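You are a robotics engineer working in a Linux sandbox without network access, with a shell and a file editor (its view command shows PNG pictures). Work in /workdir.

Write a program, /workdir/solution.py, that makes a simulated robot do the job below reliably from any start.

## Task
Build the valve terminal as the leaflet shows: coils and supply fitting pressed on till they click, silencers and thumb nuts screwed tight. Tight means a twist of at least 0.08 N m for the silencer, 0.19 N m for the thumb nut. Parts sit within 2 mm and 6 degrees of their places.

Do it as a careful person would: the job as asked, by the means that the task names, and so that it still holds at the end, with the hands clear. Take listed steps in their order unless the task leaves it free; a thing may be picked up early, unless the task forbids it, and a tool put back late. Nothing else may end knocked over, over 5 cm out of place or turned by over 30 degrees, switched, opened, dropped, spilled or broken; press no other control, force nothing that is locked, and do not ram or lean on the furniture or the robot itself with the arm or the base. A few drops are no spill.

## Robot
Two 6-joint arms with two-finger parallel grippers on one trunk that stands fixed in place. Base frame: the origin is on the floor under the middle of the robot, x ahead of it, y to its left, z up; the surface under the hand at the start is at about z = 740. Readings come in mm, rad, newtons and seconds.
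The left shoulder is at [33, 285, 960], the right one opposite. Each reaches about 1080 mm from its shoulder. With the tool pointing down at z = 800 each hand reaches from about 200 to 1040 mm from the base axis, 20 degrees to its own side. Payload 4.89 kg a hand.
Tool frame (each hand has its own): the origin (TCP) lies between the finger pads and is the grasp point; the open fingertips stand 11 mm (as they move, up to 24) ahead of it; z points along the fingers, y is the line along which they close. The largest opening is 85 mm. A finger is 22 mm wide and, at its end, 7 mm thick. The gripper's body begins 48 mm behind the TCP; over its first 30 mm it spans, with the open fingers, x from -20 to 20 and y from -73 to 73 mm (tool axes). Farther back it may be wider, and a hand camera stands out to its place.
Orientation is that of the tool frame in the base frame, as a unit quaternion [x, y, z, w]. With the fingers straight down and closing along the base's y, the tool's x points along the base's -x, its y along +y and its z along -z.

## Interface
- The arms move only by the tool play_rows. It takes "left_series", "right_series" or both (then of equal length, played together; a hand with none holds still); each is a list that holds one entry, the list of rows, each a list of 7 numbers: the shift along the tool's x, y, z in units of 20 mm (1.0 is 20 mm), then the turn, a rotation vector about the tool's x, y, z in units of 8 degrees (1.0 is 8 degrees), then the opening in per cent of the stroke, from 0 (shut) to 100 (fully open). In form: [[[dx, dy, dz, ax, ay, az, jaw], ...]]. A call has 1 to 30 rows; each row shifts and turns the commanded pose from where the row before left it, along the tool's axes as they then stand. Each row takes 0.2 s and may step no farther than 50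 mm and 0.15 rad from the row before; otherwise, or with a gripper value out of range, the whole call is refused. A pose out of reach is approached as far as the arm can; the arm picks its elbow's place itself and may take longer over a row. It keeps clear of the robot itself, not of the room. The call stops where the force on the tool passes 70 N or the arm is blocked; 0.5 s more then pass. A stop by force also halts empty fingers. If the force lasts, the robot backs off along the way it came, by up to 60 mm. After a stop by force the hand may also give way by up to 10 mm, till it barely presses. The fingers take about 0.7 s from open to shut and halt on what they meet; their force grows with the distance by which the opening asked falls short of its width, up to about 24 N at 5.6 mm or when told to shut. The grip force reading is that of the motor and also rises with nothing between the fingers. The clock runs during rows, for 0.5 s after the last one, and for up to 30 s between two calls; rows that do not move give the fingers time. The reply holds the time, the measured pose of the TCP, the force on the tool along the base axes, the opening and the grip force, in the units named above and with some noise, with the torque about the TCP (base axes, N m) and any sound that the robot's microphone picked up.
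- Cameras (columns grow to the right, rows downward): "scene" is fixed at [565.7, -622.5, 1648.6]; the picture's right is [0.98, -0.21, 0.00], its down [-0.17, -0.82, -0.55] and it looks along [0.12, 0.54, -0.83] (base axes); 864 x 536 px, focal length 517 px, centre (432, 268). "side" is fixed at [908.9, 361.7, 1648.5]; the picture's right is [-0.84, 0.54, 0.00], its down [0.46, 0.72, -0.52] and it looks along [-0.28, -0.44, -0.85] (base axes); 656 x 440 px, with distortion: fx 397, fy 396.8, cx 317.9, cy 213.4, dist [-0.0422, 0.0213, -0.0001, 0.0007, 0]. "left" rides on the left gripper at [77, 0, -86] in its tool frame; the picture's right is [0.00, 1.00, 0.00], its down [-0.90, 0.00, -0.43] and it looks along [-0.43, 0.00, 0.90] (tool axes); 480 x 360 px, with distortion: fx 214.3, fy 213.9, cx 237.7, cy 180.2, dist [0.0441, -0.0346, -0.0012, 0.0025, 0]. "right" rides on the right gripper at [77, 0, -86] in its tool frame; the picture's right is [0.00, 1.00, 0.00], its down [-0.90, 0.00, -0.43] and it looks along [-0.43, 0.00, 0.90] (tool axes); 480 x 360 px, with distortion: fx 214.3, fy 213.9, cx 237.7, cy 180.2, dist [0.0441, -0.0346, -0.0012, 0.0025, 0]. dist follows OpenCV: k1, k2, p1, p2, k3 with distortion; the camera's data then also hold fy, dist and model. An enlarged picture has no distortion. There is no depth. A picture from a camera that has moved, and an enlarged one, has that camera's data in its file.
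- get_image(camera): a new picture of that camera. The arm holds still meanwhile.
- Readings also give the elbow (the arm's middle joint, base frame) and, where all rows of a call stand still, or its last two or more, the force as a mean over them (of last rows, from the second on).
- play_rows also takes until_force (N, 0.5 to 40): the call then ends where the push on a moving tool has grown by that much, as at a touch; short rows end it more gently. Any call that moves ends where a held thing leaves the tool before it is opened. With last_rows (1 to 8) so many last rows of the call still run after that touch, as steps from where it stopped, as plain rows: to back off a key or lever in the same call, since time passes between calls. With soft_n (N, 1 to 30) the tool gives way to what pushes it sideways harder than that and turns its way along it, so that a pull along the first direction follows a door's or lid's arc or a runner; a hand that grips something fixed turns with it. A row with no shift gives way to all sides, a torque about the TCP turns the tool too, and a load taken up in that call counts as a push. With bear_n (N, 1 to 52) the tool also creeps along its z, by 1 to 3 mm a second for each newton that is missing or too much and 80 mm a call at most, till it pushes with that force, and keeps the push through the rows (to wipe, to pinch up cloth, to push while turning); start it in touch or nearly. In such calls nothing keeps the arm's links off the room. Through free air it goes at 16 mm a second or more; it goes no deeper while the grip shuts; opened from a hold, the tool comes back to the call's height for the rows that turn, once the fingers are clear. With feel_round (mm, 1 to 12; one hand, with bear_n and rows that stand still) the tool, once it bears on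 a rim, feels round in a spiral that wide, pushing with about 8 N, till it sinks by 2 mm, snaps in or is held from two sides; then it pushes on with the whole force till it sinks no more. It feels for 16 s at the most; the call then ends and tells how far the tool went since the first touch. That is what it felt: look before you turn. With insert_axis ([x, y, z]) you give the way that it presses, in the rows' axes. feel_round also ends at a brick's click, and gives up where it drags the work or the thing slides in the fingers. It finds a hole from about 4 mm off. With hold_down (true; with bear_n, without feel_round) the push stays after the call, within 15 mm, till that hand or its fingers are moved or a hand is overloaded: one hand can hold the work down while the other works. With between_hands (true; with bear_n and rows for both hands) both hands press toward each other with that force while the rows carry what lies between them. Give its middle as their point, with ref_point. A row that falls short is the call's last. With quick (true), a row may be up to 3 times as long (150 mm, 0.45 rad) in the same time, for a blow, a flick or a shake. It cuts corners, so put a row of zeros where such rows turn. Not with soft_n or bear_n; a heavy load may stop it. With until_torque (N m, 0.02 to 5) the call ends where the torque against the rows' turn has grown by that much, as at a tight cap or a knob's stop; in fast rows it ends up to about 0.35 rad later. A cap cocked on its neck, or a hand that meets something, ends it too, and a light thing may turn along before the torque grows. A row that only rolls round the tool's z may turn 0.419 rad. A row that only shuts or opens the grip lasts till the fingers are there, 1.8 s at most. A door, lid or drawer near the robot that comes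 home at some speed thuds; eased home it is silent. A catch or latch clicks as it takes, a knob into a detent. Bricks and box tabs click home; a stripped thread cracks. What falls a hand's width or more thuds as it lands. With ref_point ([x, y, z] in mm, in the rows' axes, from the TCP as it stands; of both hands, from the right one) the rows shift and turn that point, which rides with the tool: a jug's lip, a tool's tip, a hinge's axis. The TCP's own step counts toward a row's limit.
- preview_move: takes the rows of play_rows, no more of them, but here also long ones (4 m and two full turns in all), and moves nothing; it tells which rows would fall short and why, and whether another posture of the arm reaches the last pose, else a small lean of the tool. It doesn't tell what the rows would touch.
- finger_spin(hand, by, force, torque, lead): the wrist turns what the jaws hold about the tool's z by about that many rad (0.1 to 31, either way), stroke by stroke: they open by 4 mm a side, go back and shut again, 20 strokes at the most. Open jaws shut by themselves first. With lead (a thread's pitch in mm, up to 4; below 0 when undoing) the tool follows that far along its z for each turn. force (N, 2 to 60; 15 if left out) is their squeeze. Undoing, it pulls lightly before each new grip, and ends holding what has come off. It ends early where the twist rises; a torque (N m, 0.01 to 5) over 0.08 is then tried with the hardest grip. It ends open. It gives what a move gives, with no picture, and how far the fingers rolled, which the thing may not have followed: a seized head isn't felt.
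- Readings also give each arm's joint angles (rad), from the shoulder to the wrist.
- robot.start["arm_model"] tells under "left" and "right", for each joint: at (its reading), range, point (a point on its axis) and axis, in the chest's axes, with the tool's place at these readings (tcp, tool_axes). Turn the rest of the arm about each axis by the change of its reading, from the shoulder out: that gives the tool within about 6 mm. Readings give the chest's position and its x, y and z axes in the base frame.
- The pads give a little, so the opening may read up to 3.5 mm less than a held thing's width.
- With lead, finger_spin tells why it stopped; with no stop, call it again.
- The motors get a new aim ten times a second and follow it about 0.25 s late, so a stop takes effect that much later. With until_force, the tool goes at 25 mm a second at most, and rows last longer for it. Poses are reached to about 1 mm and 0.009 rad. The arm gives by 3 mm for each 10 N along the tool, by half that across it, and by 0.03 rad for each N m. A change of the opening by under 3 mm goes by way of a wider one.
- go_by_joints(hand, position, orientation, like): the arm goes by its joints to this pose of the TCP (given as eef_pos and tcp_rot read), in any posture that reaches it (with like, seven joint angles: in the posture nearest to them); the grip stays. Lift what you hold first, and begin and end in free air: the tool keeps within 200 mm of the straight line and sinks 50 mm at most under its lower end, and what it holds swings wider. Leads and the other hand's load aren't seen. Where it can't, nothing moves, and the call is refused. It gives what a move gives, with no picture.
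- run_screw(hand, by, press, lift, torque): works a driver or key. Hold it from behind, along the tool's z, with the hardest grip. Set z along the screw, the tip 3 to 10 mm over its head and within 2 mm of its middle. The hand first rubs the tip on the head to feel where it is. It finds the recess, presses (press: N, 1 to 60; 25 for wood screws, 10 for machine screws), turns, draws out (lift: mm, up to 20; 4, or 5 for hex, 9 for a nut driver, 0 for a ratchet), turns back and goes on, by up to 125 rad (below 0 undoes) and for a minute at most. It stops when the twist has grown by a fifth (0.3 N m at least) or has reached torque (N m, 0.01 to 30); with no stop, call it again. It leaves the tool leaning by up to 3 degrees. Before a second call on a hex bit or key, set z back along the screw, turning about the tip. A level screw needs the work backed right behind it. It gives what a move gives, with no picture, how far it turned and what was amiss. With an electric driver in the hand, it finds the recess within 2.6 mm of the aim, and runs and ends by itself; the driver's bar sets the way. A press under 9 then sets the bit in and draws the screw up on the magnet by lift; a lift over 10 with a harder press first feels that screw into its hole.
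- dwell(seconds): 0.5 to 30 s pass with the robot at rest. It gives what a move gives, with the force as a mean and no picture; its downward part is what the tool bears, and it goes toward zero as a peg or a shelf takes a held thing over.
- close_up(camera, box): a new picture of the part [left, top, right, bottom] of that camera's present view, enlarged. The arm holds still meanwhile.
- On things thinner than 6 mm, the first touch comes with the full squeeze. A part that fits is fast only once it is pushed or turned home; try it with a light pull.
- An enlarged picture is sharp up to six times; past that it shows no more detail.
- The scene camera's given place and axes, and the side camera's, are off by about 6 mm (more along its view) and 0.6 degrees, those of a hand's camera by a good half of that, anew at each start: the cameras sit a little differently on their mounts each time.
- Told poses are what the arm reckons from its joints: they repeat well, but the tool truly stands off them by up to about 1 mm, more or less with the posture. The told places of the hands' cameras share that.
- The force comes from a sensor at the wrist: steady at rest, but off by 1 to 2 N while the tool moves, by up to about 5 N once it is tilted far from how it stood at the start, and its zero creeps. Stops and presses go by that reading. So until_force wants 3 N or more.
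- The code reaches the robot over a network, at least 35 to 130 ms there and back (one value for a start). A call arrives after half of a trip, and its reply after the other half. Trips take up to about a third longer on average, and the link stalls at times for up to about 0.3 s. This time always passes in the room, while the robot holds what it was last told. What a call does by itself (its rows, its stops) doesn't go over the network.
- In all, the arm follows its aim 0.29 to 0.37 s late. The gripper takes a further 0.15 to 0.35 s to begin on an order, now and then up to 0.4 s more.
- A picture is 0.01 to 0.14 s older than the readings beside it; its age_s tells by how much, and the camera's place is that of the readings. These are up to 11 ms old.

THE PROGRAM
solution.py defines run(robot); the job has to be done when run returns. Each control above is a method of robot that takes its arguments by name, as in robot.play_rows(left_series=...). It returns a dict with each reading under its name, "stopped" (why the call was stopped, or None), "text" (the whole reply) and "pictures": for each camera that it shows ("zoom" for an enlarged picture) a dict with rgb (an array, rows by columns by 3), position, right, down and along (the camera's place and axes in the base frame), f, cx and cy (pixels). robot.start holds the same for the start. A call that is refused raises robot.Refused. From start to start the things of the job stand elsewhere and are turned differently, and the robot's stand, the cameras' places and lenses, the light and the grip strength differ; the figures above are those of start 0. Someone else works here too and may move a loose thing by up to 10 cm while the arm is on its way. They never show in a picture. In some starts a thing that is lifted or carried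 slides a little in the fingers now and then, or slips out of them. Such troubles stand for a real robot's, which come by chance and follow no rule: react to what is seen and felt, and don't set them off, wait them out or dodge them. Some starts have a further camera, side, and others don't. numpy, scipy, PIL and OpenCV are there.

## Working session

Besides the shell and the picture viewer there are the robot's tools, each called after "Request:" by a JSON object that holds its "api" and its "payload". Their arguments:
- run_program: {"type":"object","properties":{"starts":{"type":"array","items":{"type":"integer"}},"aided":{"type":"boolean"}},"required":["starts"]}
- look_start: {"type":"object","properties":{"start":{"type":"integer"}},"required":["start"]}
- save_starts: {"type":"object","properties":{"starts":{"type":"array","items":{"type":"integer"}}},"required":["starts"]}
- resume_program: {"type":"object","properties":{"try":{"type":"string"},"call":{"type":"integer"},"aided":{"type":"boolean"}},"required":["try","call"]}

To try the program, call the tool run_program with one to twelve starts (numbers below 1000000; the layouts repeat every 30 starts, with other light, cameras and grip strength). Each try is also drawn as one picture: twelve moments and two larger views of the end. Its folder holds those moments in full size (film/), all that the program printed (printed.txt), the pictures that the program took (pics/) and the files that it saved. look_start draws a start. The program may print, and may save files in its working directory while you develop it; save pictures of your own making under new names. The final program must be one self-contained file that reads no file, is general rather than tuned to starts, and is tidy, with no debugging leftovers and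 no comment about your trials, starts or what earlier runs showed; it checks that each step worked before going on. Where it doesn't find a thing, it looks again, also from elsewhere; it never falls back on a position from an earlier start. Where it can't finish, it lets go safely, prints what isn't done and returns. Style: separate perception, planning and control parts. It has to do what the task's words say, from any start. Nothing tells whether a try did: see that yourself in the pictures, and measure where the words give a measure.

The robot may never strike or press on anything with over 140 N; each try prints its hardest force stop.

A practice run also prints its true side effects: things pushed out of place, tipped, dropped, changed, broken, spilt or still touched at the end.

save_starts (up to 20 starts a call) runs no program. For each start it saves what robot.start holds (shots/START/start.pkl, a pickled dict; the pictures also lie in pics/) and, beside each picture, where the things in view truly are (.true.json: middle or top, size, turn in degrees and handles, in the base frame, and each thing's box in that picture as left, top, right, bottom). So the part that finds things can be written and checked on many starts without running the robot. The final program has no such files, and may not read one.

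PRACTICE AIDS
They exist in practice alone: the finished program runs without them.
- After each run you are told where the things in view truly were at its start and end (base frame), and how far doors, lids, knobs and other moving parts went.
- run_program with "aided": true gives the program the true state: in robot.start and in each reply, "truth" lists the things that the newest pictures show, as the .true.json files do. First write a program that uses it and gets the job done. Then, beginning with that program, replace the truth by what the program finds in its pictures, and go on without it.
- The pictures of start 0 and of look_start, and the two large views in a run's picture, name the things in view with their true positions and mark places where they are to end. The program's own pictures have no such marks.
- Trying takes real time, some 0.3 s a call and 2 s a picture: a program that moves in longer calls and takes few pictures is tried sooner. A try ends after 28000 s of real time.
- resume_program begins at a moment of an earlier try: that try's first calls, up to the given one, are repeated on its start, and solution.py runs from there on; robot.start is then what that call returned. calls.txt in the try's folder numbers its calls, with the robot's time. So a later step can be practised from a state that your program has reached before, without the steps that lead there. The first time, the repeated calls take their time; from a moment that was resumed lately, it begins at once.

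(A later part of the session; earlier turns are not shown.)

```bash
cd /workdir/dev; cat src/6_job.py
```

```text
# ======================================================================
# JOB
# ======================================================================

@dataclass(eq=False)
class Seat:
    """place: the part's pose in the manifold's frame. entry: how far above that it meets its pins, stem or port.
    play: how far above it the part may stop when it has gone on. lean: how far the tool may lean, in degrees.
    torque: the twist that counts as tight."""
    kind: Kind
    place: np.ndarray
    entry: float
    play: float
    lean: float
    snaps: bool = False
    torque: float = 0.0


ATTEMPTS = 16
THREAD_PITCH = 1.0

# Degrees by which a thread is started before the fingers first open.
FIRST_TURN = 140

# How much more twist than needed is asked for, call by call: less and less, as the pads may slip before it is reached.
TORQUE_MARGINS = (0.055, 0.055, 0.055, 0.03, 0.03, 0.015, 0.01, 0.01)

# Where to try, along and across the pads, when a part stands on the rim of its seat.
HOPS = sorted(grid(np.arange(-3, 4) * 1.2, np.arange(-2, 3) * 1.2), key=lambda hop: np.hypot(hop[0], 1.3 * hop[1]))


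def leaflet_steps(valve_order):
    """The seats of each step."""
    return [[Seat(SUPPLY_FITTING, shift(*SUPPLY_PORT, -0.5), 7, 3.5, 21, snaps=True),
             *(Seat(SILENCERS, shift(*port, -0.5), 7, 4.8, 2, torque=0.08) for port in EXHAUST_PORTS)],
            [Seat(SEAL_PLATES, shift(0, y, 0), PIN_TOP, 2.5, 31) for y in STATIONS],
            [Seat(VALVES[paint], shift(VALVE_X, y, 5), PIN_TOP - 5, 2.2, 31) for paint, y in zip(valve_order, STATIONS)],
            [Seat(COILS, shift(VALVE_X + STEM_X, y, 5 + STEM_FOOT), STEM_TOP - STEM_FOOT, 6, 21, snaps=True)
             for y in STATIONS],
            [Seat(CLAMP_BAR, shift(STUDS[0][0], 0, 35), STUD_TOP - 35, 3, 11)],
            [Seat(THUMB_NUTS, shift(*stud, 41), STUD_TOP - 41, 10, 2, torque=0.19) for stud in STUDS]]


class Cell:
    """Both arms at the bench: moves one at a time and keeps the world up to date by looking."""

    def __init__(self, robot):
        self.arms = [Arm(robot, "right"), Arm(robot, "left")]
        self.world = None
        self.leads = []     # what earlier searches came up with

    def travel(self, arm, pose, opening=None, held=None):
        """Takes the arm to the pose, with the part that it holds, once the other arm is out of the way."""
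        for other in self.arms:
            if other is not arm and pose is not arm.home:
                self.park(other)
        load = apply(inverse(arm.tool) @ held.pose, held.kind.body.skin) if held else np.empty((0, 3))
        arm.jaw = arm.jaw if opening is None else opening
        poses = route(arm.kinematics, self.world.relief(held), arm.aim, pose, max(arm.jaw, arm.opening), load)
        if poses is None:
            raise Trouble(f"there is no free way for the {arm.hand} hand")
        arm.follow(poses)
        if poses[-1][2, 3] > pose[2, 3] + 0.5:
            arm.go(pose, 4, until_force=8)

    def park(self, arm):
        if norm(arm.aim[:3, 3] - arm.home[:3, 3]) > 20:
            if self.world:
                self.travel(arm, arm.home)
            else:
                arm.go(arm.home)

    def visit(self, arm, target, distance, yaw=0, slant=14, aside=14):
        """Brings the arm's camera to where it sees the target. Tells whether there is such a place."""
        pose = viewpoint(arm.kinematics, self.world.relief(), target, distance, yaw, slant, aside)
        if pose is not None:
            self.travel(arm, pose, FULL_OPENING)
        return pose is not None

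    def find_workplace(self):
        """Finds the manifold and the leaflet from high above."""
        arm = self.arms[0]
        self.park(self.arms[1])
        for x, y in ((720, 0), (820, -100), (620, -100), (720, 100), (720, -250), (520, 0)):
            arm.go(shift(x, y, 1060) @ pointing_down(0, 4))
            bench = grid(np.arange(x - 140, x + 200, 10), np.arange(y - 280, y + 281, 10), [BENCH_Z])
            view = arm.photograph(bench)
            arm.camera.balance(view, bench)
            manifold = find_manifold(view)
            for aside in (0, -80, 80) if manifold is not None else ():
                arm.go(arm.kinematics.pulled_in(bench_under(manifold) @ shift(20, aside, 320) @ pointing_down(0, 28)))
                view = arm.photograph(apply(manifold, grid((120, 380), (-400, 400), (-24, 100))))
                leaflet = find_leaflet(view, bench_under(manifold))
                if leaflet is not None:
                    self.world = World(manifold, leaflet)
                    manifold = self.calibrate(arm)
                    self.world = World(manifold, fit_leaflet(view, [leaflet])[0])
                    return
        raise Trouble("the manifold and its leaflet weren't found")

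    def calibrate(self, arm):
        """Learns how the arm's camera sits and sees. Returns the manifold's pose."""
        manifold, views = self.world.manifold, []
        for more_yaw in (0, 35):
            for yaw, slant, aside, y in ((0, 30, 5, 0), (-75, 20, 10, 60), (75, 20, 10, -60), (-150, 10, 15, 0)):
                if self.visit(arm, apply(manifold, (0, y * arm.side, 0)), 250, (yaw + more_yaw) * arm.side, slant, aside):
                    span = (y * arm.side - 100, y * arm.side + 100) if y else (-157, 157)
                    if not views:
                        bench = apply(self.world.bench, grid(range(-200, 140, 10), range(-280, 281, 10), [0]))
                        arm.camera.balance(arm.photograph(bench), bench)
                    views.append(arm.photograph(apply(manifold, grid((-35, 45), span, [0])), 8))
            self.visit(arm, apply(self.world.bench, (125 - 2 * more_yaw, 330 * arm.side, 0)), 340)
            pad_view = arm.photograph(apply(arm.tool, grid((-11, 11), (-50, 50), (0, 12))), 10)
            pose, score = calibrate(arm.camera, views, manifold, pad_view)
            if score > SURE:
                return pose
            arm.camera.mount = CAMERA_MOUNT
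        raise Trouble(f"the {arm.hand} camera's pictures don't match the manifold")

    def read_leaflet(self):
        arm, leaflet = self.arms[0], self.world.leaflet
        for distance, yaw in ((380, 0), (300, 20), (300, -20)):
            if self.visit(arm, apply(leaflet, (90, 0, 0)), distance, yaw, 45, 10):
                order = read_valve_order([arm.photograph(apply(leaflet, np.c_[places, np.zeros(4)]), 30)
                                          for places in LEAFLET_VALVES], leaflet)
                if order:
                    return order
        raise Trouble("the leaflet couldn't be read")

    def sweep(self, arm, offset=0):
        """Views of the arm's half of the workstation."""
        bench, views = self.world.bench, []
        for x, y in ((125, 330), (125, 110), (-115, 110), (-115, 330)):
            x, y = x + offset, (y + offset) * arm.side
            if self.visit(arm, apply(bench, (x, y, 0)), 340):
                views += [arm.photograph(apply(bench, grid((x - 130, x + 130), (at - 165, at + 165), [0])))
                          for at in (y - 125, y + 125)]
        return views

    def survey(self):
        """Finds everything. Returns the steps that the leaflet shows."""
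        self.find_workplace()
        views = self.sweep(self.arms[0])
        steps = leaflet_steps(self.read_leaflet())
        self.calibrate(self.arms[1])
        views += self.sweep(self.arms[1])
        kinds, world = [seat.kind for step in steps for seat in step], self.world
        world.parts = [Part(kind, world.bench, known=False) for kind in kinds]
        for seen in find_parts(views, kinds, world.fixed, world.bench):
            world.take_in(seen)
        return steps

    def review(self, point, yaws=(-50, 50), distance=270):
        """Looks round the point from two sides and brings the parts there up to date. Returns the views."""
        world, point = self.world, np.array([*point[:2], BENCH_Z + 10])
        arm = min(self.arms, key=lambda a: norm(a.kinematics.base - point) + 0.3 * norm(a.aim[:3, 3] - point))
        views = [arm.photograph(point[None], distance - 140) for yaw in yaws if self.visit(arm, point, distance, yaw)]
        for part in world.parts:
            others = world.things(part)
            if part.known and not part.fast and in_sight(part, views, others) > 1:
                seen = (verify if part.seated else refine)(part.kind, part.pose, views, others)
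                part.known = seen.score > POSSIBLE
                if seen.sure and not (part.seated and norm(seen.middle - part.middle) < 5):
                    part.update(seen)
        missing = [part.kind for part in world.parts if not part.known]
        for seen in find_parts(views, missing, world.things(), world.bench):
            if seen.score > seen.kind.sure + 0.05:
                world.take_in(seen)
        return views

    def scour(self, part):
        """Yields views round where the part last was; then, unless it plainly shows there, of the whole bench."""
        places = sorted(apply(self.world.bench, grid((-130, 20, 170), range(-360, 361, 180), [0])),
                        key=lambda place: norm(place - part.middle))
        yield self.review(part.middle)
        yield from [self.review(place) for place in places if not part.known]

    def false_leads(self, kind):
        """What has been taken for a part of that kind again and again, to no avail."""
        leads = [lead for lead in self.leads if lead.kind is kind][-6:]
        return [lead.placed for lead in leads if sum(norm(other.middle - lead.middle) < 12 for other in leads) > 2]

    def search(self, part, goal):
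        """Looks for a part that isn't known, however it may lie, and looks closer at what may be it."""
        guesses, sightings = [part.pose, goal], [Part(part.kind, part.pose)]

        def sighted(views):
            if not part.known:
                known = self.world.things() + self.false_leads(part.kind)
                sightings.append(find_stray(views, part.kind, guesses, known, self.world.bench))
            return part.known or sightings[-1].sure

        for views in self.scour(part):
            if sighted(views):
                break
            first = sightings[-1]
            if first.score > LIKELY or len(sightings) == 2:
                guesses.append(first.pose)
                if sighted(self.review((first if first.score > LIKELY else part).middle, (-100, 0, 100), 240)):
                    break
                second = sightings[-1]
                if norm(first.middle - second.middle) < 5 and min(first.score, second.score) > part.kind.sure - 0.1:
                    break
        best = max(sightings, key=lambda seen: seen.score)
        if not part.known and best.score > LIKELY:
            part.update(best)
            self.leads.append(best)

    def look_at(self, arm, part):
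        """Measures the part anew from where the arm is. Tells whether it is still there."""
        view = arm.photograph(apply(part.pose, part.kind.body.corners), 12)
        others = self.world.things(part)
        seen = refine(part.kind, part.pose, [view], others, (6, 4, 2, 1, 0.6))
        if seen.score < part.kind.sure + 0.1:
            again = recognise(Spot(0, view, view.project(part.middle), part.middle), [view], [part.kind], others)
            if again and again.score > seen.score + 0.05 and not clashes(again, others, view.eye):
                seen = again
        if seen.score > LIKELY:
            part.update(seen)
        part.known = seen.score > LIKELY or (seen.score > POSSIBLE and part.sure)
        return part.known

    def locate(self, arm, things, point):
        """How these things lie off their known poses for this arm, as it stands, near that point."""
        view, whole = arm.photograph(point[None], 75), joined(things)
        others = [other for other in self.world.things() if not any(other.pose is thing.pose for thing in things)]
        pose, score = fit(*whole, [view], (3, 3, 0.3, 0.002, 0.002, 0.01), (3, 1.5, 0.8, 0.5), others)
        return pose @ inverse(whole.pose) if score > LIKELY else np.eye(4)


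class Planner:
    """Decides which part is moved next, and how."""

    def __init__(self, world, arms, steps):
        self.world, self.arms, self.seats, self.built = world, arms, list(itertools.chain(*steps)), {}

    def open_seats(self):
        return [seat for seat in self.seats if seat not in self.built]

    def loose(self):
        return [part for part in self.world.parts if part.known and part not in self.built.values()]

    def goal(self, seat):
        return self.world.manifold @ seat.place

    def last_seat(self, kind):
        return [seat for seat in self.seats if seat.kind is kind][-1]

    def is_in(self, part, seat):
        """Whether the part sits on the seat, fastened or not."""
        error = min((step_between(self.goal(seat), pose) for pose in variants(part.kind, part.pose)),
                    key=lambda step: norm(step[3:]))
        return (part.known and norm(error[:2]) < 3 and abs(error[2]) < seat.play + 0.7 and
                norm(error[3:]) < np.radians(12 if seat.snaps or seat.torque else 4))

    def base(self, seat):
        """What shows where the seat is: a coil's own valve, or else the manifold with the parts nearby."""
        point = self.goal(seat)[:3, 3]
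        near = sorted(self.built.values(), key=lambda part: norm(part.middle - point))
        if seat.kind is COILS:
            return [part.placed for part in near if part.kind.body not in (COIL, PLATE)][:1]
        return [self.world.fixed[0], *(part.placed for part in near if norm(part.middle - point) < 90)]

    def finished(self, relief, before=None):
        """The relief with the terminal built up to that seat."""
        seats = itertools.takewhile(lambda seat: seat is not before, self.seats)
        return Relief(self.world.bench, [Placed(seat.kind.body, self.goal(seat)) for seat in seats], relief)

    def direct(self, part, seat):
        return plan_direct(part, self.goal(seat), self.world.relief(part), self.arms, seat.lean)

    def relay(self, part, seat, least_way=0):
        """A transfer to a free spot that stays free and from which the part can be built in."""
        relief, goal = self.world.relief(part), self.goal(seat)
        spots = [(spot, cost) for spot, cost in relay_spots(part, goal, self.finished(relief), self.arms, self.world.bench)
                 if norm(spot - part.middle) > least_way]
        later = self.finished(relief, before=seat)
        return plan_relay(part, spots, relief, self.arms, lambda there: plan_direct(there, goal, later, self.arms, seat.lean))

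    def onward(self, part, seat):
        return self.direct(part, seat) or self.relay(part, seat)

    def drag(self, part, seat):
        return self.onward(part, seat) or plan_drag(part, self.world, self.arms)

    def aside(self, part):
        return self.relay(part, self.last_seat(part.kind), least_way=60)

    def obstacles(self, part):
< truncated lines 290-308 >
... seat.kind), key=urgency)
        if not parts:
            raise Lost(f"a {seat.kind.name} is nowhere to be seen")
        for part in parts:
            if self.onward(part, seat):
                return part, partial(self.onward, part, seat)
        for other in filter(self.aside, itertools.chain.from_iterable(map(self.obstacles, parts))):
            return other, partial(self.aside, other)
        for part in parts:
            if plan_drag(part, self.world, self.arms):
                return part, partial(self.drag, part, seat)
        parts[0].known = False
        raise Trouble(f"no hand can get at the {seat.kind.name}")

    def gets_hemmed_in(self, part):
        """Whether the valves and coils, once built in, would stand in the way of grasping this part."""
        ground = self.world.ground
        now, later = (reachable_grasps(part, relief, self.arms)
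                      for relief in (ground, self.finished(ground, before=self.last_seat(CLAMP_BAR))))
        return bool(part.known and now and (not later or later[0][0] > now[0][0] + 15) and self.aside(part))


class Job:
    """Builds the terminal seat by seat."""

    def __init__(self, robot):
        self.robot, self.cell, self.planner = robot, Cell(robot), None
        self.part = None    # the part that is being handled
        self.hold = None    # its pose in the tool's frame while it is held

    @property
    def world(self):
        return self.cell.world

    def approach(self, plan):
        """Brings a hand over the part and plans its transfer from what the hand sees there."""
        transfer = plan()
        for _ in range(4):
            if not transfer:
                break
            arm = transfer.arm
            over = arm.kinematics.pulled_in(raised(transfer.grasp.tool, 55))
            self.cell.travel(arm, over, max(transfer.grasp.opening, 45))
            if not self.cell.look_at(arm, self.part):
                raise Trouble(f"the {self.part.kind.name} isn't where it was")
            earlier, transfer = transfer, plan()
            change = step_between(earlier.grasp.tool, transfer.grasp.tool) if transfer else None
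            if transfer and transfer.arm is arm and norm(change[:3]) < 15 and norm(change[3:]) < 0.3:
                return transfer
        if not transfer:
            raise Trouble(f"there is no way to grasp the {self.part.kind.name}")
        return transfer

    def grasp(self, arm, grasp):
        name = self.part.kind.name
        self.cell.travel(arm, raised(grasp.tool, 25), grasp.opening)
        arm.trim(raised(grasp.tool, 25))
        if arm.lower(arm.aim[2, 3] - grasp.tool[2, 3], 5, 2.5):
            if arm.tool[2, 3] - grasp.tool[2, 3] > 2.5:
                raise Trouble(f"the fingers met something beside the {name}")
            arm.lift(1)
        hold = shift(0, -apply(inverse(arm.tool), grasp.tool[:3, 3])[1], 0) @ inverse(arm.tool) @ grasp.pose
        arm.set_jaw(0)
        if not -4 < arm.opening - grasp.width < 3 and (grasp.exact or not arm.holding):
            arm.set_jaw(grasp.opening)
            raise Trouble(f"the fingers missed the {name}")
        self.hold = hold

    def drag(self, arm, start, end):
        """Presses the shut fingertips on the part and draws it along."""
        self.cell.travel(arm, raised(start, 25), 0)
        arm.trim(raised(start, 25))
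        if not arm.lower(30, 4) or arm.tool[2, 3] - start[2, 3] > 8:
            raise Trouble(f"the fingertips didn't come down on the {self.part.kind.name}")
        way = shift(*(end - start)[:2, 3])
        arm.play([arm.aim] * 5 + arm.kinematics.line(arm.aim, way @ arm.aim, 3.2), bear_n=10, until_force=25)
        self.part.pose, arm.aim = way @ self.part.pose, arm.tool
        arm.lift(50)
        self.cell.review(self.part.middle)

    def take_up(self, arm, height):
        """Lifts the hand, and lets go of what it holds if that doesn't come."""
        try:
            arm.lift(height, until_force=25)
        except Trouble:
            if arm.held_back and self.hold is not None:
                self.let_go(arm, 4)
            raise

    def check_hold(self, arm):
        self.part.pose = arm.tool @ self.hold
        if not arm.holding:
            raise Trouble(f"the {self.part.kind.name} slipped out")

    def carry(self, arm, pose):
        """Takes the held part to that pose and sees how it then sits in the fingers. Tells whether that is clear."""
        body = self.part.kind.body
        self.check_hold(arm)
        self.cell.travel(arm, pose @ inverse(self.hold), held=self.part)
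        self.check_hold(arm)
        self.hold, clear = measure_hold(body, self.hold, arm.photograph(apply(self.part.pose, body.corners), 6))
        self.check_hold(arm)
        return clear

    def let_go(self, arm, wider):
        self.part.pose, self.hold = arm.tool @ self.hold, None
        arm.set_jaw(arm.opening + wider)
        arm.lift(50)

    def set_down(self, arm, target):
        """Puts the held part on the bench."""
        self.carry(arm, raised(target, 15))
        tool = raised(target, 15) @ inverse(self.hold)
        if tilt(tool) > 115 and reaches(arm.kinematics, self.world.relief(self.part), raised(tool, -10)):
            arm.go(tool)
        arm.lower(25, 4)
        self.let_go(arm, 8)

    def aim(self, arm, seat, target):
        """The pose of the tool that puts the held part in its seat, from what the hand sees just above it."""
        clear = self.carry(arm, raised(target, seat.entry + 10))
        tool = self.cell.locate(arm, self.planner.base(seat), target[:3, 3]) @ target @ inverse(self.hold)
        if not (clear and self.world.relief(self.part).clears(raised(tool, 1.5), arm.opening, 1) and
                arm.kinematics.spare(raised(tool, seat.entry)) > 0):
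            raise Trouble(f"the {seat.kind.name} has slid too far in the fingers")
        return tool

    def feel_in(self, arm, seat, tool, hops):
        """Lowers the part onto its seat; where it stands on the rim, lifts it and tries close by.
        Tells whether it has gone on."""
        across = unit(tool[:3, 1] * (1, 1, 0))
        for x, y in hops:
            start = shift(*(x * np.cross(across, UP) + y * across)) @ raised(tool, seat.entry + 3)
            arm.follow([raised(arm.aim, max(0, start[2, 3] - arm.aim[2, 3])), *arm.kinematics.line(arm.aim, start, 40)])
            arm.trim(start)
            for force in (4, 5, 7, 9):
                before = arm.tool[2, 3] - tool[2, 3]
                arm.lower(before + 5, force)
                self.check_hold(arm)
                height = arm.tool[2, 3] - tool[2, 3]
                if height < seat.play or arm.clicked:
                    return True
                if before - height < 0.5 and height > seat.entry - 2.5:
                    break
        return False

    def put_on(self, arm, seat, target):
        """Puts the held part on its seat. Returns its pose when it is all the way home."""
        self.take_up(arm, 30)
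        for count in (5, 15):
            tool = self.aim(arm, seat, target)
            if self.feel_in(arm, seat, tool, HOPS[:count]):
                return tool @ self.hold
        raise Trouble(f"the {seat.kind.name} didn't go onto its seat")

    def press_home(self, arm, home):
        """Presses the part on till it clicks: in the grip, and if need be with the fingertips from above."""
        for force in (8, 14):
            if not arm.clicked:
                arm.lower(10, force, 1.0)
        self.let_go(arm, 4)
        if not arm.clicked:
            top = apply(home, (0, 0, self.part.kind.body.high[:, 2].max()))
            touching = make_pose(top, arm.aim[:3, :3]) @ shift(0, 0, -tip_reach(0))
            arm.set_jaw(0)
            arm.go(raised(touching, 12))
            arm.lower(35, 35, 1.0)
            gap = arm.tool[2, 3] - touching[2, 3]
            arm.lift(45)
            arm.set_jaw(45)
            if not arm.clicked and abs(gap) > 1.2:
                raise Trouble(f"the {self.part.kind.name} didn't click")

    def screw_tight(self, arm, seat, home):
        """Turns the part till it is tight, and once more from a fresh grip to be sure of it.
        A part that only spins is left in the grip, to be taken off again."""
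        width, tight = arm.opening, 0
        heights = sorted(((home @ inverse(self.hold))[2, 3], arm.tool[2, 3]))
        for margin in TORQUE_MARGINS:
            upright = shift(*home[:2, 3], np.clip(arm.tool[2, 3], *heights)) @ pointing_down(heading(-arm.tool[:3, 0]))
            error = step_between(arm.tool, upright)
            if arm.jaw > 0 or norm(error[:3]) > 1.5 or norm(error[3:]) > 0.04:
                arm.set_jaw(width + 8)
                arm.go(upright)
                arm.trim(upright)
            tight += arm.spin(31, seat.torque + margin, THREAD_PITCH) > seat.torque + 0.005
            if tight == 2 or arm.opening < width:
                break
        self.hold = inverse(arm.tool) @ home
        if not tight:
            arm.set_jaw(0)
            raise Trouble(f"the {seat.kind.name} didn't get tight")
        self.let_go(arm, 3)

    def build_in(self, arm, grasp, seat, target):
        """Grasps the part, puts it on its seat unless it stands there already, and fastens it."""
        home = shift(*self.part.pose[:2, 3], target[2, 3])
        self.grasp(arm, grasp)
        arm.sounds = ""
        if not self.planner.is_in(self.part, seat):
            home = self.put_on(arm, seat, target)
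            if seat.torque:
                arm.twist(home[:3, 3], FIRST_TURN, 6)
        for part in self.planner.built.values():
            part.fast = part.fast or bool(gap_between(Placed(seat.kind.body, target), part.placed) < 2)
        if seat.snaps:
            self.press_home(arm, home)
        elif seat.torque:
            self.screw_tight(arm, seat, home)
        else:
            self.let_go(arm, 4)

    def confirm(self, arm, seat):
        """Checks in a picture that the part sits in its place."""
        part, goal = self.part, self.planner.goal(seat)
        offset = self.cell.locate(arm, self.planner.base(seat), goal[:3, 3])
        view = arm.photograph(apply(goal, part.kind.body.corners), 12)
        seen = verify(part.kind, offset @ goal, [view], self.world.things(part))
        part.pose = inverse(offset) @ seen.pose
        if seen.score < POSSIBLE or not self.planner.is_in(part, seat):
            raise Trouble(f"the {part.kind.name} isn't in its place")
        part.pose, part.seated, part.fast = goal, True, bool(seat.snaps or seat.torque)
        self.planner.built[seat] = part

    def move(self, part, plan, seat=None):
        """Carries out one transfer: onto the seat, or to another place on the bench."""
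        self.part = part
        arm, grasp, target, final, _ = self.approach(plan)
        if not grasp.width:
            self.drag(arm, grasp.tool, carried(grasp, target))
        elif not final:
            self.grasp(arm, grasp)
            self.take_up(arm, 30)
            self.set_down(arm, target)
        else:
            if seat.snaps or seat.torque or not self.planner.is_in(part, seat):
                self.build_in(arm, grasp, seat, target)
            self.confirm(arm, seat)

    def working_arm(self):
        return max(self.cell.arms, key=lambda arm: norm(arm.aim[:3, 3] - arm.home[:3, 3]))

    def empty_hand(self):
        """Gets the working hand clear, and puts down what it holds."""
        arm = self.working_arm()
        if arm.aim[2, 3] < BENCH_Z + 130:
            self.take_up(arm, 40)
        if self.hold is None:
            return
        self.part.pose = arm.tool @ self.hold
        if not arm.holding:
            self.part.known, self.hold = False, None
            return
        relief = self.world.relief(self.part)
        spots = relay_spots(self.part, arm.tool, self.planner.finished(relief), [arm], self.world.bench)
        spots = [(spot, cost) for spot, cost in spots if norm((spot - self.part.middle)[:2]) > 50]
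        target = plan_set_down(self.part, self.hold, arm, spots, relief)
        if target is None:
            arm.lower(arm.aim[2, 3] - BENCH_Z, 4, 2.5)
            self.let_go(arm, 4)
        else:
            self.set_down(arm, target)

    def recover(self):
        """Empties the hand and looks how things stand where the trouble was."""
        place, planner = self.working_arm().tool[:3, 3], self.planner
        self.empty_hand()
        if self.part and not self.part.known:
            self.cell.search(self.part, planner.goal(planner.open_seats()[0]))
        elif self.part:
            self.cell.review(place)
        planner.built = {seat: part for seat, part in planner.built.items() if part.known and part.seated}

    def attempt(self, action):
        """Tries the action once, and recovers from any trouble that it meets."""
        self.part = None
        for step in [action] + [self.recover] * 4:
            try:
                return step()
            except (Trouble, self.robot.Refused) as trouble:
                print(f"Trouble: {trouble}")
        raise Lost("the hand can't get clear")

    def advance(self, seat):
        for part in self.world.parts:
            if part.kind is seat.kind and not part.known:
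                self.cell.search(part, self.planner.goal(seat))
        self.move(*self.planner.choose(seat), seat)

    def make_room(self):
        for part in self.planner.loose():
            for _ in range(3):
                if self.planner.gets_hemmed_in(part):
                    self.attempt(partial(self.move, part, partial(self.planner.aside, part)))

    def build(self):
        steps = self.cell.survey()
        self.planner = Planner(self.world, self.cell.arms, steps)
        self.fill_seats(first_valve=steps[2][0])

    def fill_seats(self, first_valve):
        tries = Counter()
        while self.planner.open_seats():
            seat = self.planner.open_seats()[0]
            if seat is first_valve and not tries[seat]:
                self.make_room()
            tries[seat] += 1
            if tries[seat] > ATTEMPTS:
                raise Lost(f"too many tries with the {seat.kind.name} have failed")
            self.attempt(partial(self.advance, seat))

    def finish(self):
        """Leaves both hands empty and clear, and says what isn't done."""
        for action in (self.empty_hand, *(partial(self.cell.park, arm) for arm in self.cell.arms)):
            try:
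                action()
            except (Trouble, self.robot.Refused) as trouble:
                print(f"While clearing up: {trouble}")
        missing = [seat.kind.name for seat in self.planner.open_seats()] if self.planner else ["everything"]
        print(f"Not done: {', '.join(missing)}." if missing else "The valve terminal is built.")


def run(robot):
    job = Job(robot)
    try:
        job.build()
    except (Trouble, Lost, robot.Refused) as trouble:
        print(f"Giving up: {trouble}")
    finally:
        job.finish()
```

```bash
cd /workdir/dev; cat src/3c_find.py
```

```text
# Shares of an outline that have to be found.
SURE, LIKELY, POSSIBLE = 0.6, 0.45, 0.3

Spot = namedtuple("Spot", "size view pixel point")


@dataclass(eq=False)
class Part:
    """known: the pose holds; otherwise it is only where the part last was. seated: it is built in.
    fast: it is clicked or screwed in, or lies under a later part."""
    kind: Kind
    pose: np.ndarray
    score: float = 0.0
    known: bool = True
    fast: bool = False
    seated: bool = False

    @property
    def sure(self):
        return self.score > self.kind.sure

    @property
    def merit(self):
        """The score, less a little for poses that show no more than the part's plain sides."""
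        return self.score + 0.04 * self.pose[2, 2]

    def update(self, seen):
        self.pose, self.score, self.known, self.seated = seen.pose, seen.score, True, False

    @property
    def placed(self):
        return Placed(self.kind.body, self.pose)

    @property
    def middle(self):
        return apply(self.pose, self.kind.body.middle)

    def hides(self, points, eye):
        rays = unit(points - eye) @ self.pose[:3, :3]
        return np.isfinite(self.kind.body.cast(apply(inverse(self.pose), eye), rays, -4)[0]).all()


def disc(radius):
    size = 2 * max(1, round(radius)) + 1
    return cv2.getStructuringElement(cv2.MORPH_ELLIPSE, (size, size))


def gradients(colours):
    """The contrast at each pixel and the direction, from 0 to pi, across its edge."""
    dx, dy = (cv2.Sobel(colours, -1, *order, scale=0.25) for order in ((1, 0), (0, 1)))
    xx, yy, xy = (np.mean(a * b, axis=2) for a, b in ((dx, dx), (dy, dy), (dx, dy)))
    return np.sqrt(xx + yy), np.arctan2(2 * xy, xx - yy) / 2 % np.pi


@lru_cache(maxsize=4)
def template(body, eye):
    """Some points of the outline between unlike paints."""
    outline = body.outline(np.array(eye))
    chosen = np.flatnonzero(outline.behind != outline.ahead)
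    return Outline(*(a[chosen[::1 + len(chosen) // 120]] for a in outline))


class Patch:
    """The piece of a view round a point, at grain mm a pixel, made ready for trying many poses."""

    DIRECTIONS = 16

    def __init__(self, view, point, radius, grain=1.0):
        self.view, self.maps = view, {}
        self.zoom, self.side = apply(inverse(view.pose), point)[2] / view.f / grain, int(2 * radius / grain)
        self.origin = self.side / 2 - self.zoom * view.project(point)
        matrix, size = np.c_[self.zoom * np.eye(2), self.origin], (self.side, self.side)
        colours = cv2.GaussianBlur(view.colours, (0, 0), 0.3 / self.zoom)
        colours = cv2.warpAffine(colours, matrix, size, borderMode=cv2.BORDER_REPLICATE)
        self.unseen = cv2.warpAffine(np.ones(view.size[::-1], np.uint8), matrix, size) == 0
        contrast, self.direction = gradients(colours)
        self.strength, self.likes = edge_strength(contrast), likeness(colours)

    def blind_to(self, things):
        """The patch with the edges of these things wiped out."""
        for body, pose in things:
            points = apply(pose, body.outline(apply(inverse(pose), self.view.eye)).points)
            for pixel in np.round(self.view.project(points) * self.zoom + self.origin).astype(int).tolist():
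                cv2.circle(self.strength, pixel, 2, 0, -1)
        return self

    def suitability(self, behind, ahead, direction):
        """How well each pixel, or one close to it, suits an edge of that direction between these paints."""
        if (behind, ahead, direction) not in self.maps:
            angle = 2 * np.pi * direction / self.DIRECTIONS
            step = np.round(1.8 * np.array([np.sin(angle), np.cos(angle)])).astype(int)
            suits = agreement(lambda paints, side: np.roll(self.likes[paints[0]], -side * step, (0, 1)).reshape(1, -1),
                              np.array([behind]), np.array([ahead])).reshape(self.strength.shape)
            value = np.float32(self.strength * suits * ramp(np.abs(np.cos(self.direction - float(angle))), 0.85, 0.96))
            spread = np.maximum(cv2.dilate(value, np.ones((3, 3))), 0.8 * cv2.dilate(value, disc(2)))
            spread[self.unseen] = 0.3
            self.maps[behind, ahead, direction] = spread
        return self.maps[behind, ahead, direction]

    def best_shift(self, body, pose, shifts):
        """The score and the pose for the one of the shifts that suits the picture best."""
        view = self.view
        outline = template(body, tuple(np.round(apply(inverse(pose), view.eye))))
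        points = apply(pose, outline.points)
        pixels = view.project(points)
        across = view.project(points + 0.1 * outline.sideways @ pose[:3, :3].T) - pixels
        direction = np.round(np.arctan2(across[:, 1], across[:, 0]) * self.DIRECTIONS / (2 * np.pi)) % self.DIRECTIONS
        places = np.round(pixels * self.zoom + self.origin).astype(int) @ (1, self.side)
        slides = (view.project(points.mean(0) + shifts) - view.project(points.mean(0))) * self.zoom
        slides = np.round(slides).astype(int) @ (1, self.side)
        sorts = np.c_[outline.behind, outline.ahead, direction].astype(int).tolist()
        scores = sum(self.suitability(*sort).take(place + slides, mode="clip") for sort, place in zip(sorts, places))
        return scores.max() / len(places), shift(*shifts[scores.argmax()]) @ pose


def bench_under(manifold):
    return shift(*manifold[:2, 3], BENCH_Z) @ turn("z", heading(manifold[:3, 0]))


def fit_leaflet(view, guesses):
    """The best fit near the guessed poses, with its score. The shadow under the sheet looks much like its edge."""
    return max((fit(LEAFLET, shift(x) @ pose, [view], reaches=(8, 5, 3)) for pose in guesses for x in (-8, 0, 8, 16)),
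               key=lambda result: result[1])


def find_leaflet(view, bench):
    """The pose of the leaflet behind the manifold, or None."""
    middle = bench @ shift(200, 0, 1)
    patch = Patch(view, apply(middle @ LEAFLET_LEAN, LEAFLET.middle), 600, 2.0)
    shifts = grid(np.arange(-10, 11, 5), np.arange(-30, 31, 5), [0])
    tries = [patch.best_shift(LEAFLET, middle @ shift(x, y) @ turn("z", yaw) @ LEAFLET_LEAN, shifts)
             for x, y, yaw in grid(range(-50, 51, 25), range(-120, 121, 60), range(-15, 16, 3))]
    pose, score = fit_leaflet(view, [pose for _, pose in sorted(tries, key=lambda t: -t[0])[:3]])
    return pose if score > LIKELY else None


def read_valve_order(views, leaflet):
    """The valves' paints from station 1 on, from a view of each of the two panels; None if they aren't clear."""
    offsets, scores = grid(np.arange(-15, 16, 1.5), np.arange(-15, 16, 1.5), [0]), Counter()
    for view, places in zip(views, LEAFLET_VALVES):
        middles = (np.c_[places, np.zeros(4)][:, None] + offsets).reshape(-1, 1, 3)
        pixels = view.project(apply(leaflet, middles + grid(range(-3, 4), range(-2, 3), [0])))
        likes = likeness(cv2.remap(view.colours, np.float32(pixels), None, cv2.INTER_LINEAR))
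        likes = likes.mean(2).reshape(len(likes), 4, len(offsets))
        for order in set(itertools.permutations((BLUE, BLUE, RED, GOLD))):
            scores[order] += likes[order, range(4)].sum(0).max()
    (order, best), (_, second) = scores.most_common(2)
    return order if best > second + 0.4 else None


def best_views(views, spot, count=3):
    """The nearest views of the spot, from the camera that saw it."""
    showing = [view for view in views if view.camera is spot.view.camera and view.shows(spot.point[None], border=-10)[0]]
    return sorted(showing, key=lambda view: norm(spot.point - view.eye))[:count]


def in_sight(part, views, others):
    """The shares of the part that the views show, added up."""
    return sum(view.shows(apply(part.pose, part.kind.body.skin[::5]), others).mean() for view in views)


def settled(part, eye):
    """The pose, on the same line of sight, in which the part lies flat on the bench; None if it is far from that."""
    body, middle = part.kind.body, part.middle
    pose = variants(part.kind, part.pose)[0]
    axis = np.abs(pose[2, :3]).argmax()
    up = pose[:3, axis] * np.sign(pose[2, axis])
    pose = swing(up, UP, middle) @ pose
    gap = apply(pose, body.skin)[:, 2].min() - BENCH_Z
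    if angle_between(up, UP) > 25 or abs(gap) > 8:
        return None
    return shift(*(middle - eye) * gap / (eye - middle)[2]) @ pose


def gap_between(a, b):
    """The distance from one placed thing to another, or infinity if they are far apart."""
    if norm(apply(a.pose, a.body.middle) - apply(b.pose, b.body.middle)) > a.body.radius + b.body.radius:
        return np.inf
    return b.body.distance(apply(inverse(b.pose) @ a.pose, a.body.skin)).min()


def floats(thing, others):
    """From 0 for a thing that touches the bench or one of the others to 1 for one that plainly hangs in the air."""
    gap = apply(thing.pose, thing.body.skin)[:, 2].min() - BENCH_Z
    for other in others:
        gap = min(gap, gap_between(thing, other)) if gap > 3 else gap
    return ramp(gap, 3, 7)


def share_found(body, pose, views, others, choose):
    """The share that is found of the points which choose picks from an outline."""
    hits = [np.zeros(1)]
    for view in views:
        outline = visible_outline(view, body, pose, others)
        chosen = choose(outline)
        if chosen.sum() > 2:
            hits.append(on_edge(view, match_edges(view, Outline(*(a[chosen] for a in outline)), pose, 1), pose))
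    return np.concatenate(hits).mean()


def true_way_up(nut, views, others):
    """A thumb nut looks much alike either way up, but the rim of its hub shows only when it is upside down."""
    turned = Part(THUMB_NUTS, nut.pose @ shift(0, 0, 9) @ turn("y", 180) @ shift(0, 0, -9))
    flat = settled(turned, views[0].eye)
    turned.pose, turned.score = fit(NUT, turned.pose if flat is None else flat, views, others=others)
    upright, inverted = sorted((nut, turned), key=lambda part: tilt(part.pose))
    hub = share_found(NUT, inverted.pose, views, others, lambda outline: np.abs(norm(outline.points[:, :2]) - 6) < 1)
    return inverted if inverted.score + 2 * hub > upright.score + 0.2 else upright


def refine(kind, pose, views, others, reaches=(4, 2, 1, 0.6)):
    """The part as it fits best near that pose: flat on the bench, as level as it is, or else tipped.
    Any two long lines suit the bar's sides, so its ends have to show as well; and many a corner suits a nut
    that stands on its rim, so that counts for less."""
    def fitted(start, slack, steps):
        there, score = fit(kind.body, start, views, slack, steps, others)
        if kind is CLAMP_BAR:
            ends = share_found(BAR, there, views, others, lambda outline: np.abs(outline.sideways[:, 1]) > 0.5)
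            score = (score + ends) / 2
        if kind is THUMB_NUTS:
            score *= 0.8 + 0.2 * ramp(abs(there[2, 2]), 0.5, 0.95)
        return Part(kind, there, score * (1 - 0.2 * floats(Placed(kind.body, there), others)))

    level = fitted(pose, FLAT, reaches)
    if level.score < 0.15:
        return level
    small, one_eyed = kind.body.radius < 28, all(norm(view.eye - views[0].eye) < 20 for view in views)
    tipped = fitted(level.pose, FREE, reaches)
    sunk = apply(tipped.pose, kind.body.skin)[:, 2].min() < BENCH_Z - 3
    choices = [(0.0, level), (-1.0 if sunk else -0.08 if small and one_eyed else 0.02, tipped)]
    plainer = [(0.08 if small else 0.0, settled(tipped, views[0].eye))]
    across = tipped.pose[:3, 0]
    if kind is CLAMP_BAR and abs(across[2]) < 0.35 and not sunk:
        plainer.append((0.1, swing(across, across * (1, 1, 0), tipped.middle) @ tipped.pose))
    choices += [(favour, fitted(plain, FLAT, reaches[-3:])) for favour, plain in plainer if plain is not None]
    _, part = max(choices, key=lambda choice: choice[0] + choice[1].score)
    if kind is THUMB_NUTS and abs(part.pose[2, 2]) > 0.9:
        part = true_way_up(part, views, others)
    part.score *= min(1.0, in_sight(part, views, others) / 0.6)
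    return part


def verify(kind, pose, views, others):
    """Like refine, for a part that should be just there: looks wider only if it doesn't show."""
    close = Part(kind, *fit(kind.body, pose, views, FLAT, (2, 1, 0.6), others))
    return close if close.sure else max(close, refine(kind, pose, views, others), key=lambda part: part.score)


def matching_poses(patch, body, frame, rest):
    """(score, pose), best first, for the body lying in that way on the frame's xy plane and covering its origin."""
    centred = rest.turn @ shift(*-body.middle)
    x, y, _ = np.abs(apply(centred, body.corners)).max(0) + 6
    shifts = grid(np.arange(-x, x, 2.5), np.arange(-y, y, 2.5), [0])
    spins = [frame @ turn("z", yaw) for yaw in spaced(0, rest.period, np.degrees(5 / body.radius))]
    return sorted((patch.best_shift(body, spun @ centred, shifts @ spun[:3, :3].T) for spun in spins),
                  key=lambda match: -match[0])


def paint_amounts(spot):
    return (Patch(spot.view, spot.point, 18).likes > 0.5).sum((1, 2))


def recognise(spot, views, kinds, others):
    """The part at rest on the bench that best explains the spot, or None."""
    amounts, views, best = paint_amounts(spot), best_views(views, spot), None
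    for kind in sorted(kinds, key=lambda k: (k.paint == METAL, -amounts[k.paint], k.body.radius)):
        if amounts[kind.paint] < 25:
            continue
        body = kind.body
        patch = Patch(spot.view, spot.point, 2 * body.radius + 15)
        for rest in kind.rests:
            point = spot.view.at_height(spot.pixel, apply(resting(body, rest), body.middle)[2])[0]
            for score, pose in matching_poses(patch, body, shift(*point), rest)[:2]:
                if score > max(0.35, best.score - 0.15 if best else 0):
                    part = refine(kind, pose, views, others)
                    best = part if not best or part.merit > best.merit + 0.01 else best
            if best and best.score > best.kind.sure + 0.18:
                break
        if best and best.sure:
            break
    return best


def aspects(kind):
    """Ways of lying that together show the part from every side that can face up."""
    for pitch in range(0, round(max(tilt(rest.turn) for rest in kind.rests)) + 19, 18):
        for spin in spaced(0, kind.rests[0].period, 20 / max(np.sin(np.radians(pitch)), 0.01)) if pitch <= 180 else ():
            rest = Rest(turn("y", pitch) @ turn("z", spin - 10))
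            if np.ptp(apply(rest.turn, kind.body.corners)[:, 2]) < 150:
                yield rest


def recognise_tumbled(spot, views, kind, others):
    """The part, turned in any way and at any height, that best explains the spot in two views, or None."""
    body, toward = kind.body, unit(spot.view.eye - spot.point)
    second = [view for view in best_views(views, spot) if view is not spot.view]
    if not second:
        return None
    twins = [thing for thing in others if thing.body is body]
    patch, check = (Patch(view, spot.point, 2 * body.radius + 30).blind_to(twins) for view in (spot.view, second[0]))
    frame, depths = shift(*spot.point) @ swing(UP, toward), np.outer(np.arange(-30, 60, 3), toward)
    matches = sorted((match for rest in aspects(kind) for match in matching_poses(patch, body, frame, rest)[:3]),
                     key=lambda match: -match[0])[:60]
    checked = sorted(((score, *check.best_shift(body, pose, depths)) for score, pose in matches),
                     key=lambda match: -match[0] - match[1])[:8]
    parts = [refine(kind, fit(body, pose, views, FREE, (5, 3), others)[0], views, others) for _, _, pose in checked]
    return max((part for part in parts if not clashes(part, others, spot.view.eye)),
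               key=lambda part: part.merit, default=None)


def silhouette(view, things):
    mask = np.zeros(view.size[::-1], np.uint8)
    for body, pose in things:
        for low, high in zip(body.low - 1.5, body.high + 1.5):
            points = apply(pose, grid(*(np.linspace(a, b, 2 + int((b - a) / 40)) for a, b in zip(low, high))))
            points = points[apply(inverse(view.pose), points)[:, 2] > 20]
            if len(points) > 2:
                cv2.fillConvexPoly(mask, cv2.convexHull(np.int32(np.round(view.project(points)))), 1)
    return cv2.dilate(mask, disc(2)) > 0


def pixels_per_mm(view):
    return view.f / norm(view.at_height(view.size / 2, BENCH_Z)[0] - view.eye)


def spots_in(view, mask, smallest, things=()):
    """The middles of the mask's patches, each with a point a little above the bench or the things."""
    scale, spots = pixels_per_mm(view), []
    depth = cv2.distanceTransform(np.pad(mask, 1), cv2.DIST_L2, 3)[1:-1, 1:-1].copy() / np.float32(scale)
    while depth.max() > smallest:
        _, size, _, pixel = cv2.minMaxLoc(depth)
        cv2.circle(depth, pixel, round(24 * scale), 0, -1)
        ray = unit(view.at_height(pixel, BENCH_Z) - view.eye)
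        point = view.at_height(pixel, 10 + max(BENCH_Z, view.eye[2] + ray[0, 2] * first_hits(view.eye, ray, things)[0][0]))
        if view.shows(point)[0]:
            spots.append(Spot(size, view, np.array(pixel, float), point[0]))
    return spots


def bench_spots(view, things):
    """Spots amid edges that belong to none of the things."""
    scale = pixels_per_mm(view)
    contrast, _ = gradients(cv2.GaussianBlur(view.colours, (0, 0), 0.5 * scale))
    edges = (contrast * max(1, scale / 1.5) > 0.05) & ~silhouette(view, things)
    return spots_in(view, cv2.morphologyEx(np.uint8(edges), cv2.MORPH_CLOSE, disc(9 * scale)), 3)


def miscoloured_spots(view, things):
    """Spots where the things don't show the paint that they have there."""
    rows, columns = np.mgrid[:view.size[1]:2, :view.size[0]:2]
    rays = unit(view.at_height(np.c_[columns.ravel(), rows.ravel()], BENCH_Z) - view.eye)
    paint = np.reshape([first_hits(view.eye, some, things)[1] for some in np.split(rays, len(rows))], rows.shape)
    odd = (likeness(view.colours)[paint % VAGUE, rows, columns] < 0.3) & (paint != VAGUE)
    odd = cv2.morphologyEx(np.uint8(odd), cv2.MORPH_OPEN, np.ones((2, 2)))
    odd = cv2.resize(cv2.morphologyEx(odd, cv2.MORPH_CLOSE, disc(2)), tuple(view.size), interpolation=cv2.INTER_NEAREST)
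    return spots_in(view, odd, 2.2, things)


def worthwhile(spots, bench):
    """Those of the spots that lie in the work area, the largest first."""
    return sorted((spot for spot in spots if WORK_AREA.distance(apply(inverse(bench), [spot.point]))[0] < 0),
                  key=lambda spot: -spot.size)


def clashes(part, things, eye):
    """Whether the sighting lies inside the bench or the things, or is one of them seen at a wrong distance."""
    body, sight = part.kind.body, unit(part.middle - eye)
    skin = apply(part.pose, 0.6 * body.skin + 0.4 * body.middle)
    offsets = [apply(thing.pose, body.middle) - part.middle for thing in things if thing.body is body]
    return (skin[:, 2].min() < BENCH_Z - 3 or any(norm(np.cross(offset, sight)) < 8 for offset in offsets) or
            any(np.mean(thing.body.distance(apply(inverse(thing.pose), skin)) < 0) > 0.3 for thing in things))


def find_parts(views, wanted, known, bench):
    """Looks on the bench for the wanted kinds (one entry for each part) where the known things don't explain the
    views. Returns the best sightings, no more of a kind than are wanted."""
    kinds, counts, sightings, found = {kind.name: kind for kind in wanted}, Counter(k.name for k in wanted), [], []
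    for spot in worthwhile([spot for view in views for spot in bench_spots(view, known)], bench):
        eye, sure = spot.view.eye, [part for part in found if part.sure]
        margin = 0.08 if spot.size > 6 else 0.0
        open_names = counts - Counter(part.kind.name for part in found if part.score > part.kind.sure + margin)
        covering = [part for part, _ in sightings if part.hides(spot.point[None], eye)]
        if not open_names or len(covering) > 2 or any(part in sure for part in covering):
            continue
        seen = recognise(spot, views, [kinds[name] for name in open_names], known + [part.placed for part in sure])
        if seen and seen.score > LIKELY:
            sightings, found = sorted([*sightings, (seen, eye)], key=lambda s: s[0].kind.sure - s[0].score), []
            for part, eye in sightings:
                if (sum(other.kind is part.kind for other in found) < counts[part.kind.name] and
                        not clashes(part, known + [other.placed for other in found], eye)):
                    found.append(part)
    return found


def find_stray(views, kind, guesses, known, bench):
    """The likeliest sighting of a part: at one of the guessed poses, at rest on the bench, or lying on or against
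    the known things."""
    def sightings():
        yield from (refine(kind, pose, views, known, (6, 4, 2, 1, 0.6)) for pose in guesses)
        yield from find_parts(views, [kind], known, bench)
        plain = [thing for thing in known if thing.body is not LEAFLET]
        spots = [spot for view in views for spot in bench_spots(view, known) + miscoloured_spots(view, plain)]
        spots = [spot for spot in worthwhile(spots, bench) if paint_amounts(spot)[kind.paint] >= 15]
        yield from (recognise_tumbled(spot, views, kind, known) for spot in spots[:5])

    best = Part(kind, guesses[0])
    for seen in sightings() if views else ():
        if seen and seen.score > best.score and not clashes(seen, known, views[0].eye):
            best = seen
        if best.score > kind.sure + 0.05:
            break
    return best


def measure_hold(body, hold, view):
    """The pose of a held part in the tool's frame, and whether that can be relied on. Its depth is left as it was
    unless it has plainly slid. Of a faint part the picture tells only how far it has moved across the sight,
    and of the bar nothing along its length."""
    views, reaches = [view.from_the_hand()], (3, 1.5, 0.8, 0.5)
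    steady, steady_score = fit(body, hold, views, (3, 1, 0.1, 0.02, 0.02, 0.03), reaches)
    guesses = [shift(x, 0, z) @ turn("y", pitch) @ hold for x, z in ((0, 0), (5, 0), (-5, 0), (0, 5))
               for pitch in (0, -12, 12)]
    slid, slid_score = max((fit(body, guess, views, (8, 1, 4, 0.03, 0.3, 0.05), (5, *reaches)) for guess in guesses),
                           key=lambda result: result[1])
    lead = max(0.1 - 0.06 * norm(apply(steady, body.middle) - apply(hold, body.middle)), -0.01)
    pose, score = (slid, slid_score) if slid_score > steady_score + lead else (steady, steady_score)
    if body is BAR:
        pose = pose @ shift(0, apply(inverse(pose), hold[:3, 3])[1])
    if score > SURE + 0.05:
        return pose, True
    before, after = apply(hold, body.middle), apply(pose, body.middle)
    if score > POSSIBLE and norm(np.cross(after - before, unit(before - views[0].eye))) > 1.6:
        return pose, False
    return fit(body, hold, views, (1, 0.5, 0.01, 0.001, 0.001, 0.03), reaches)[0], True
```

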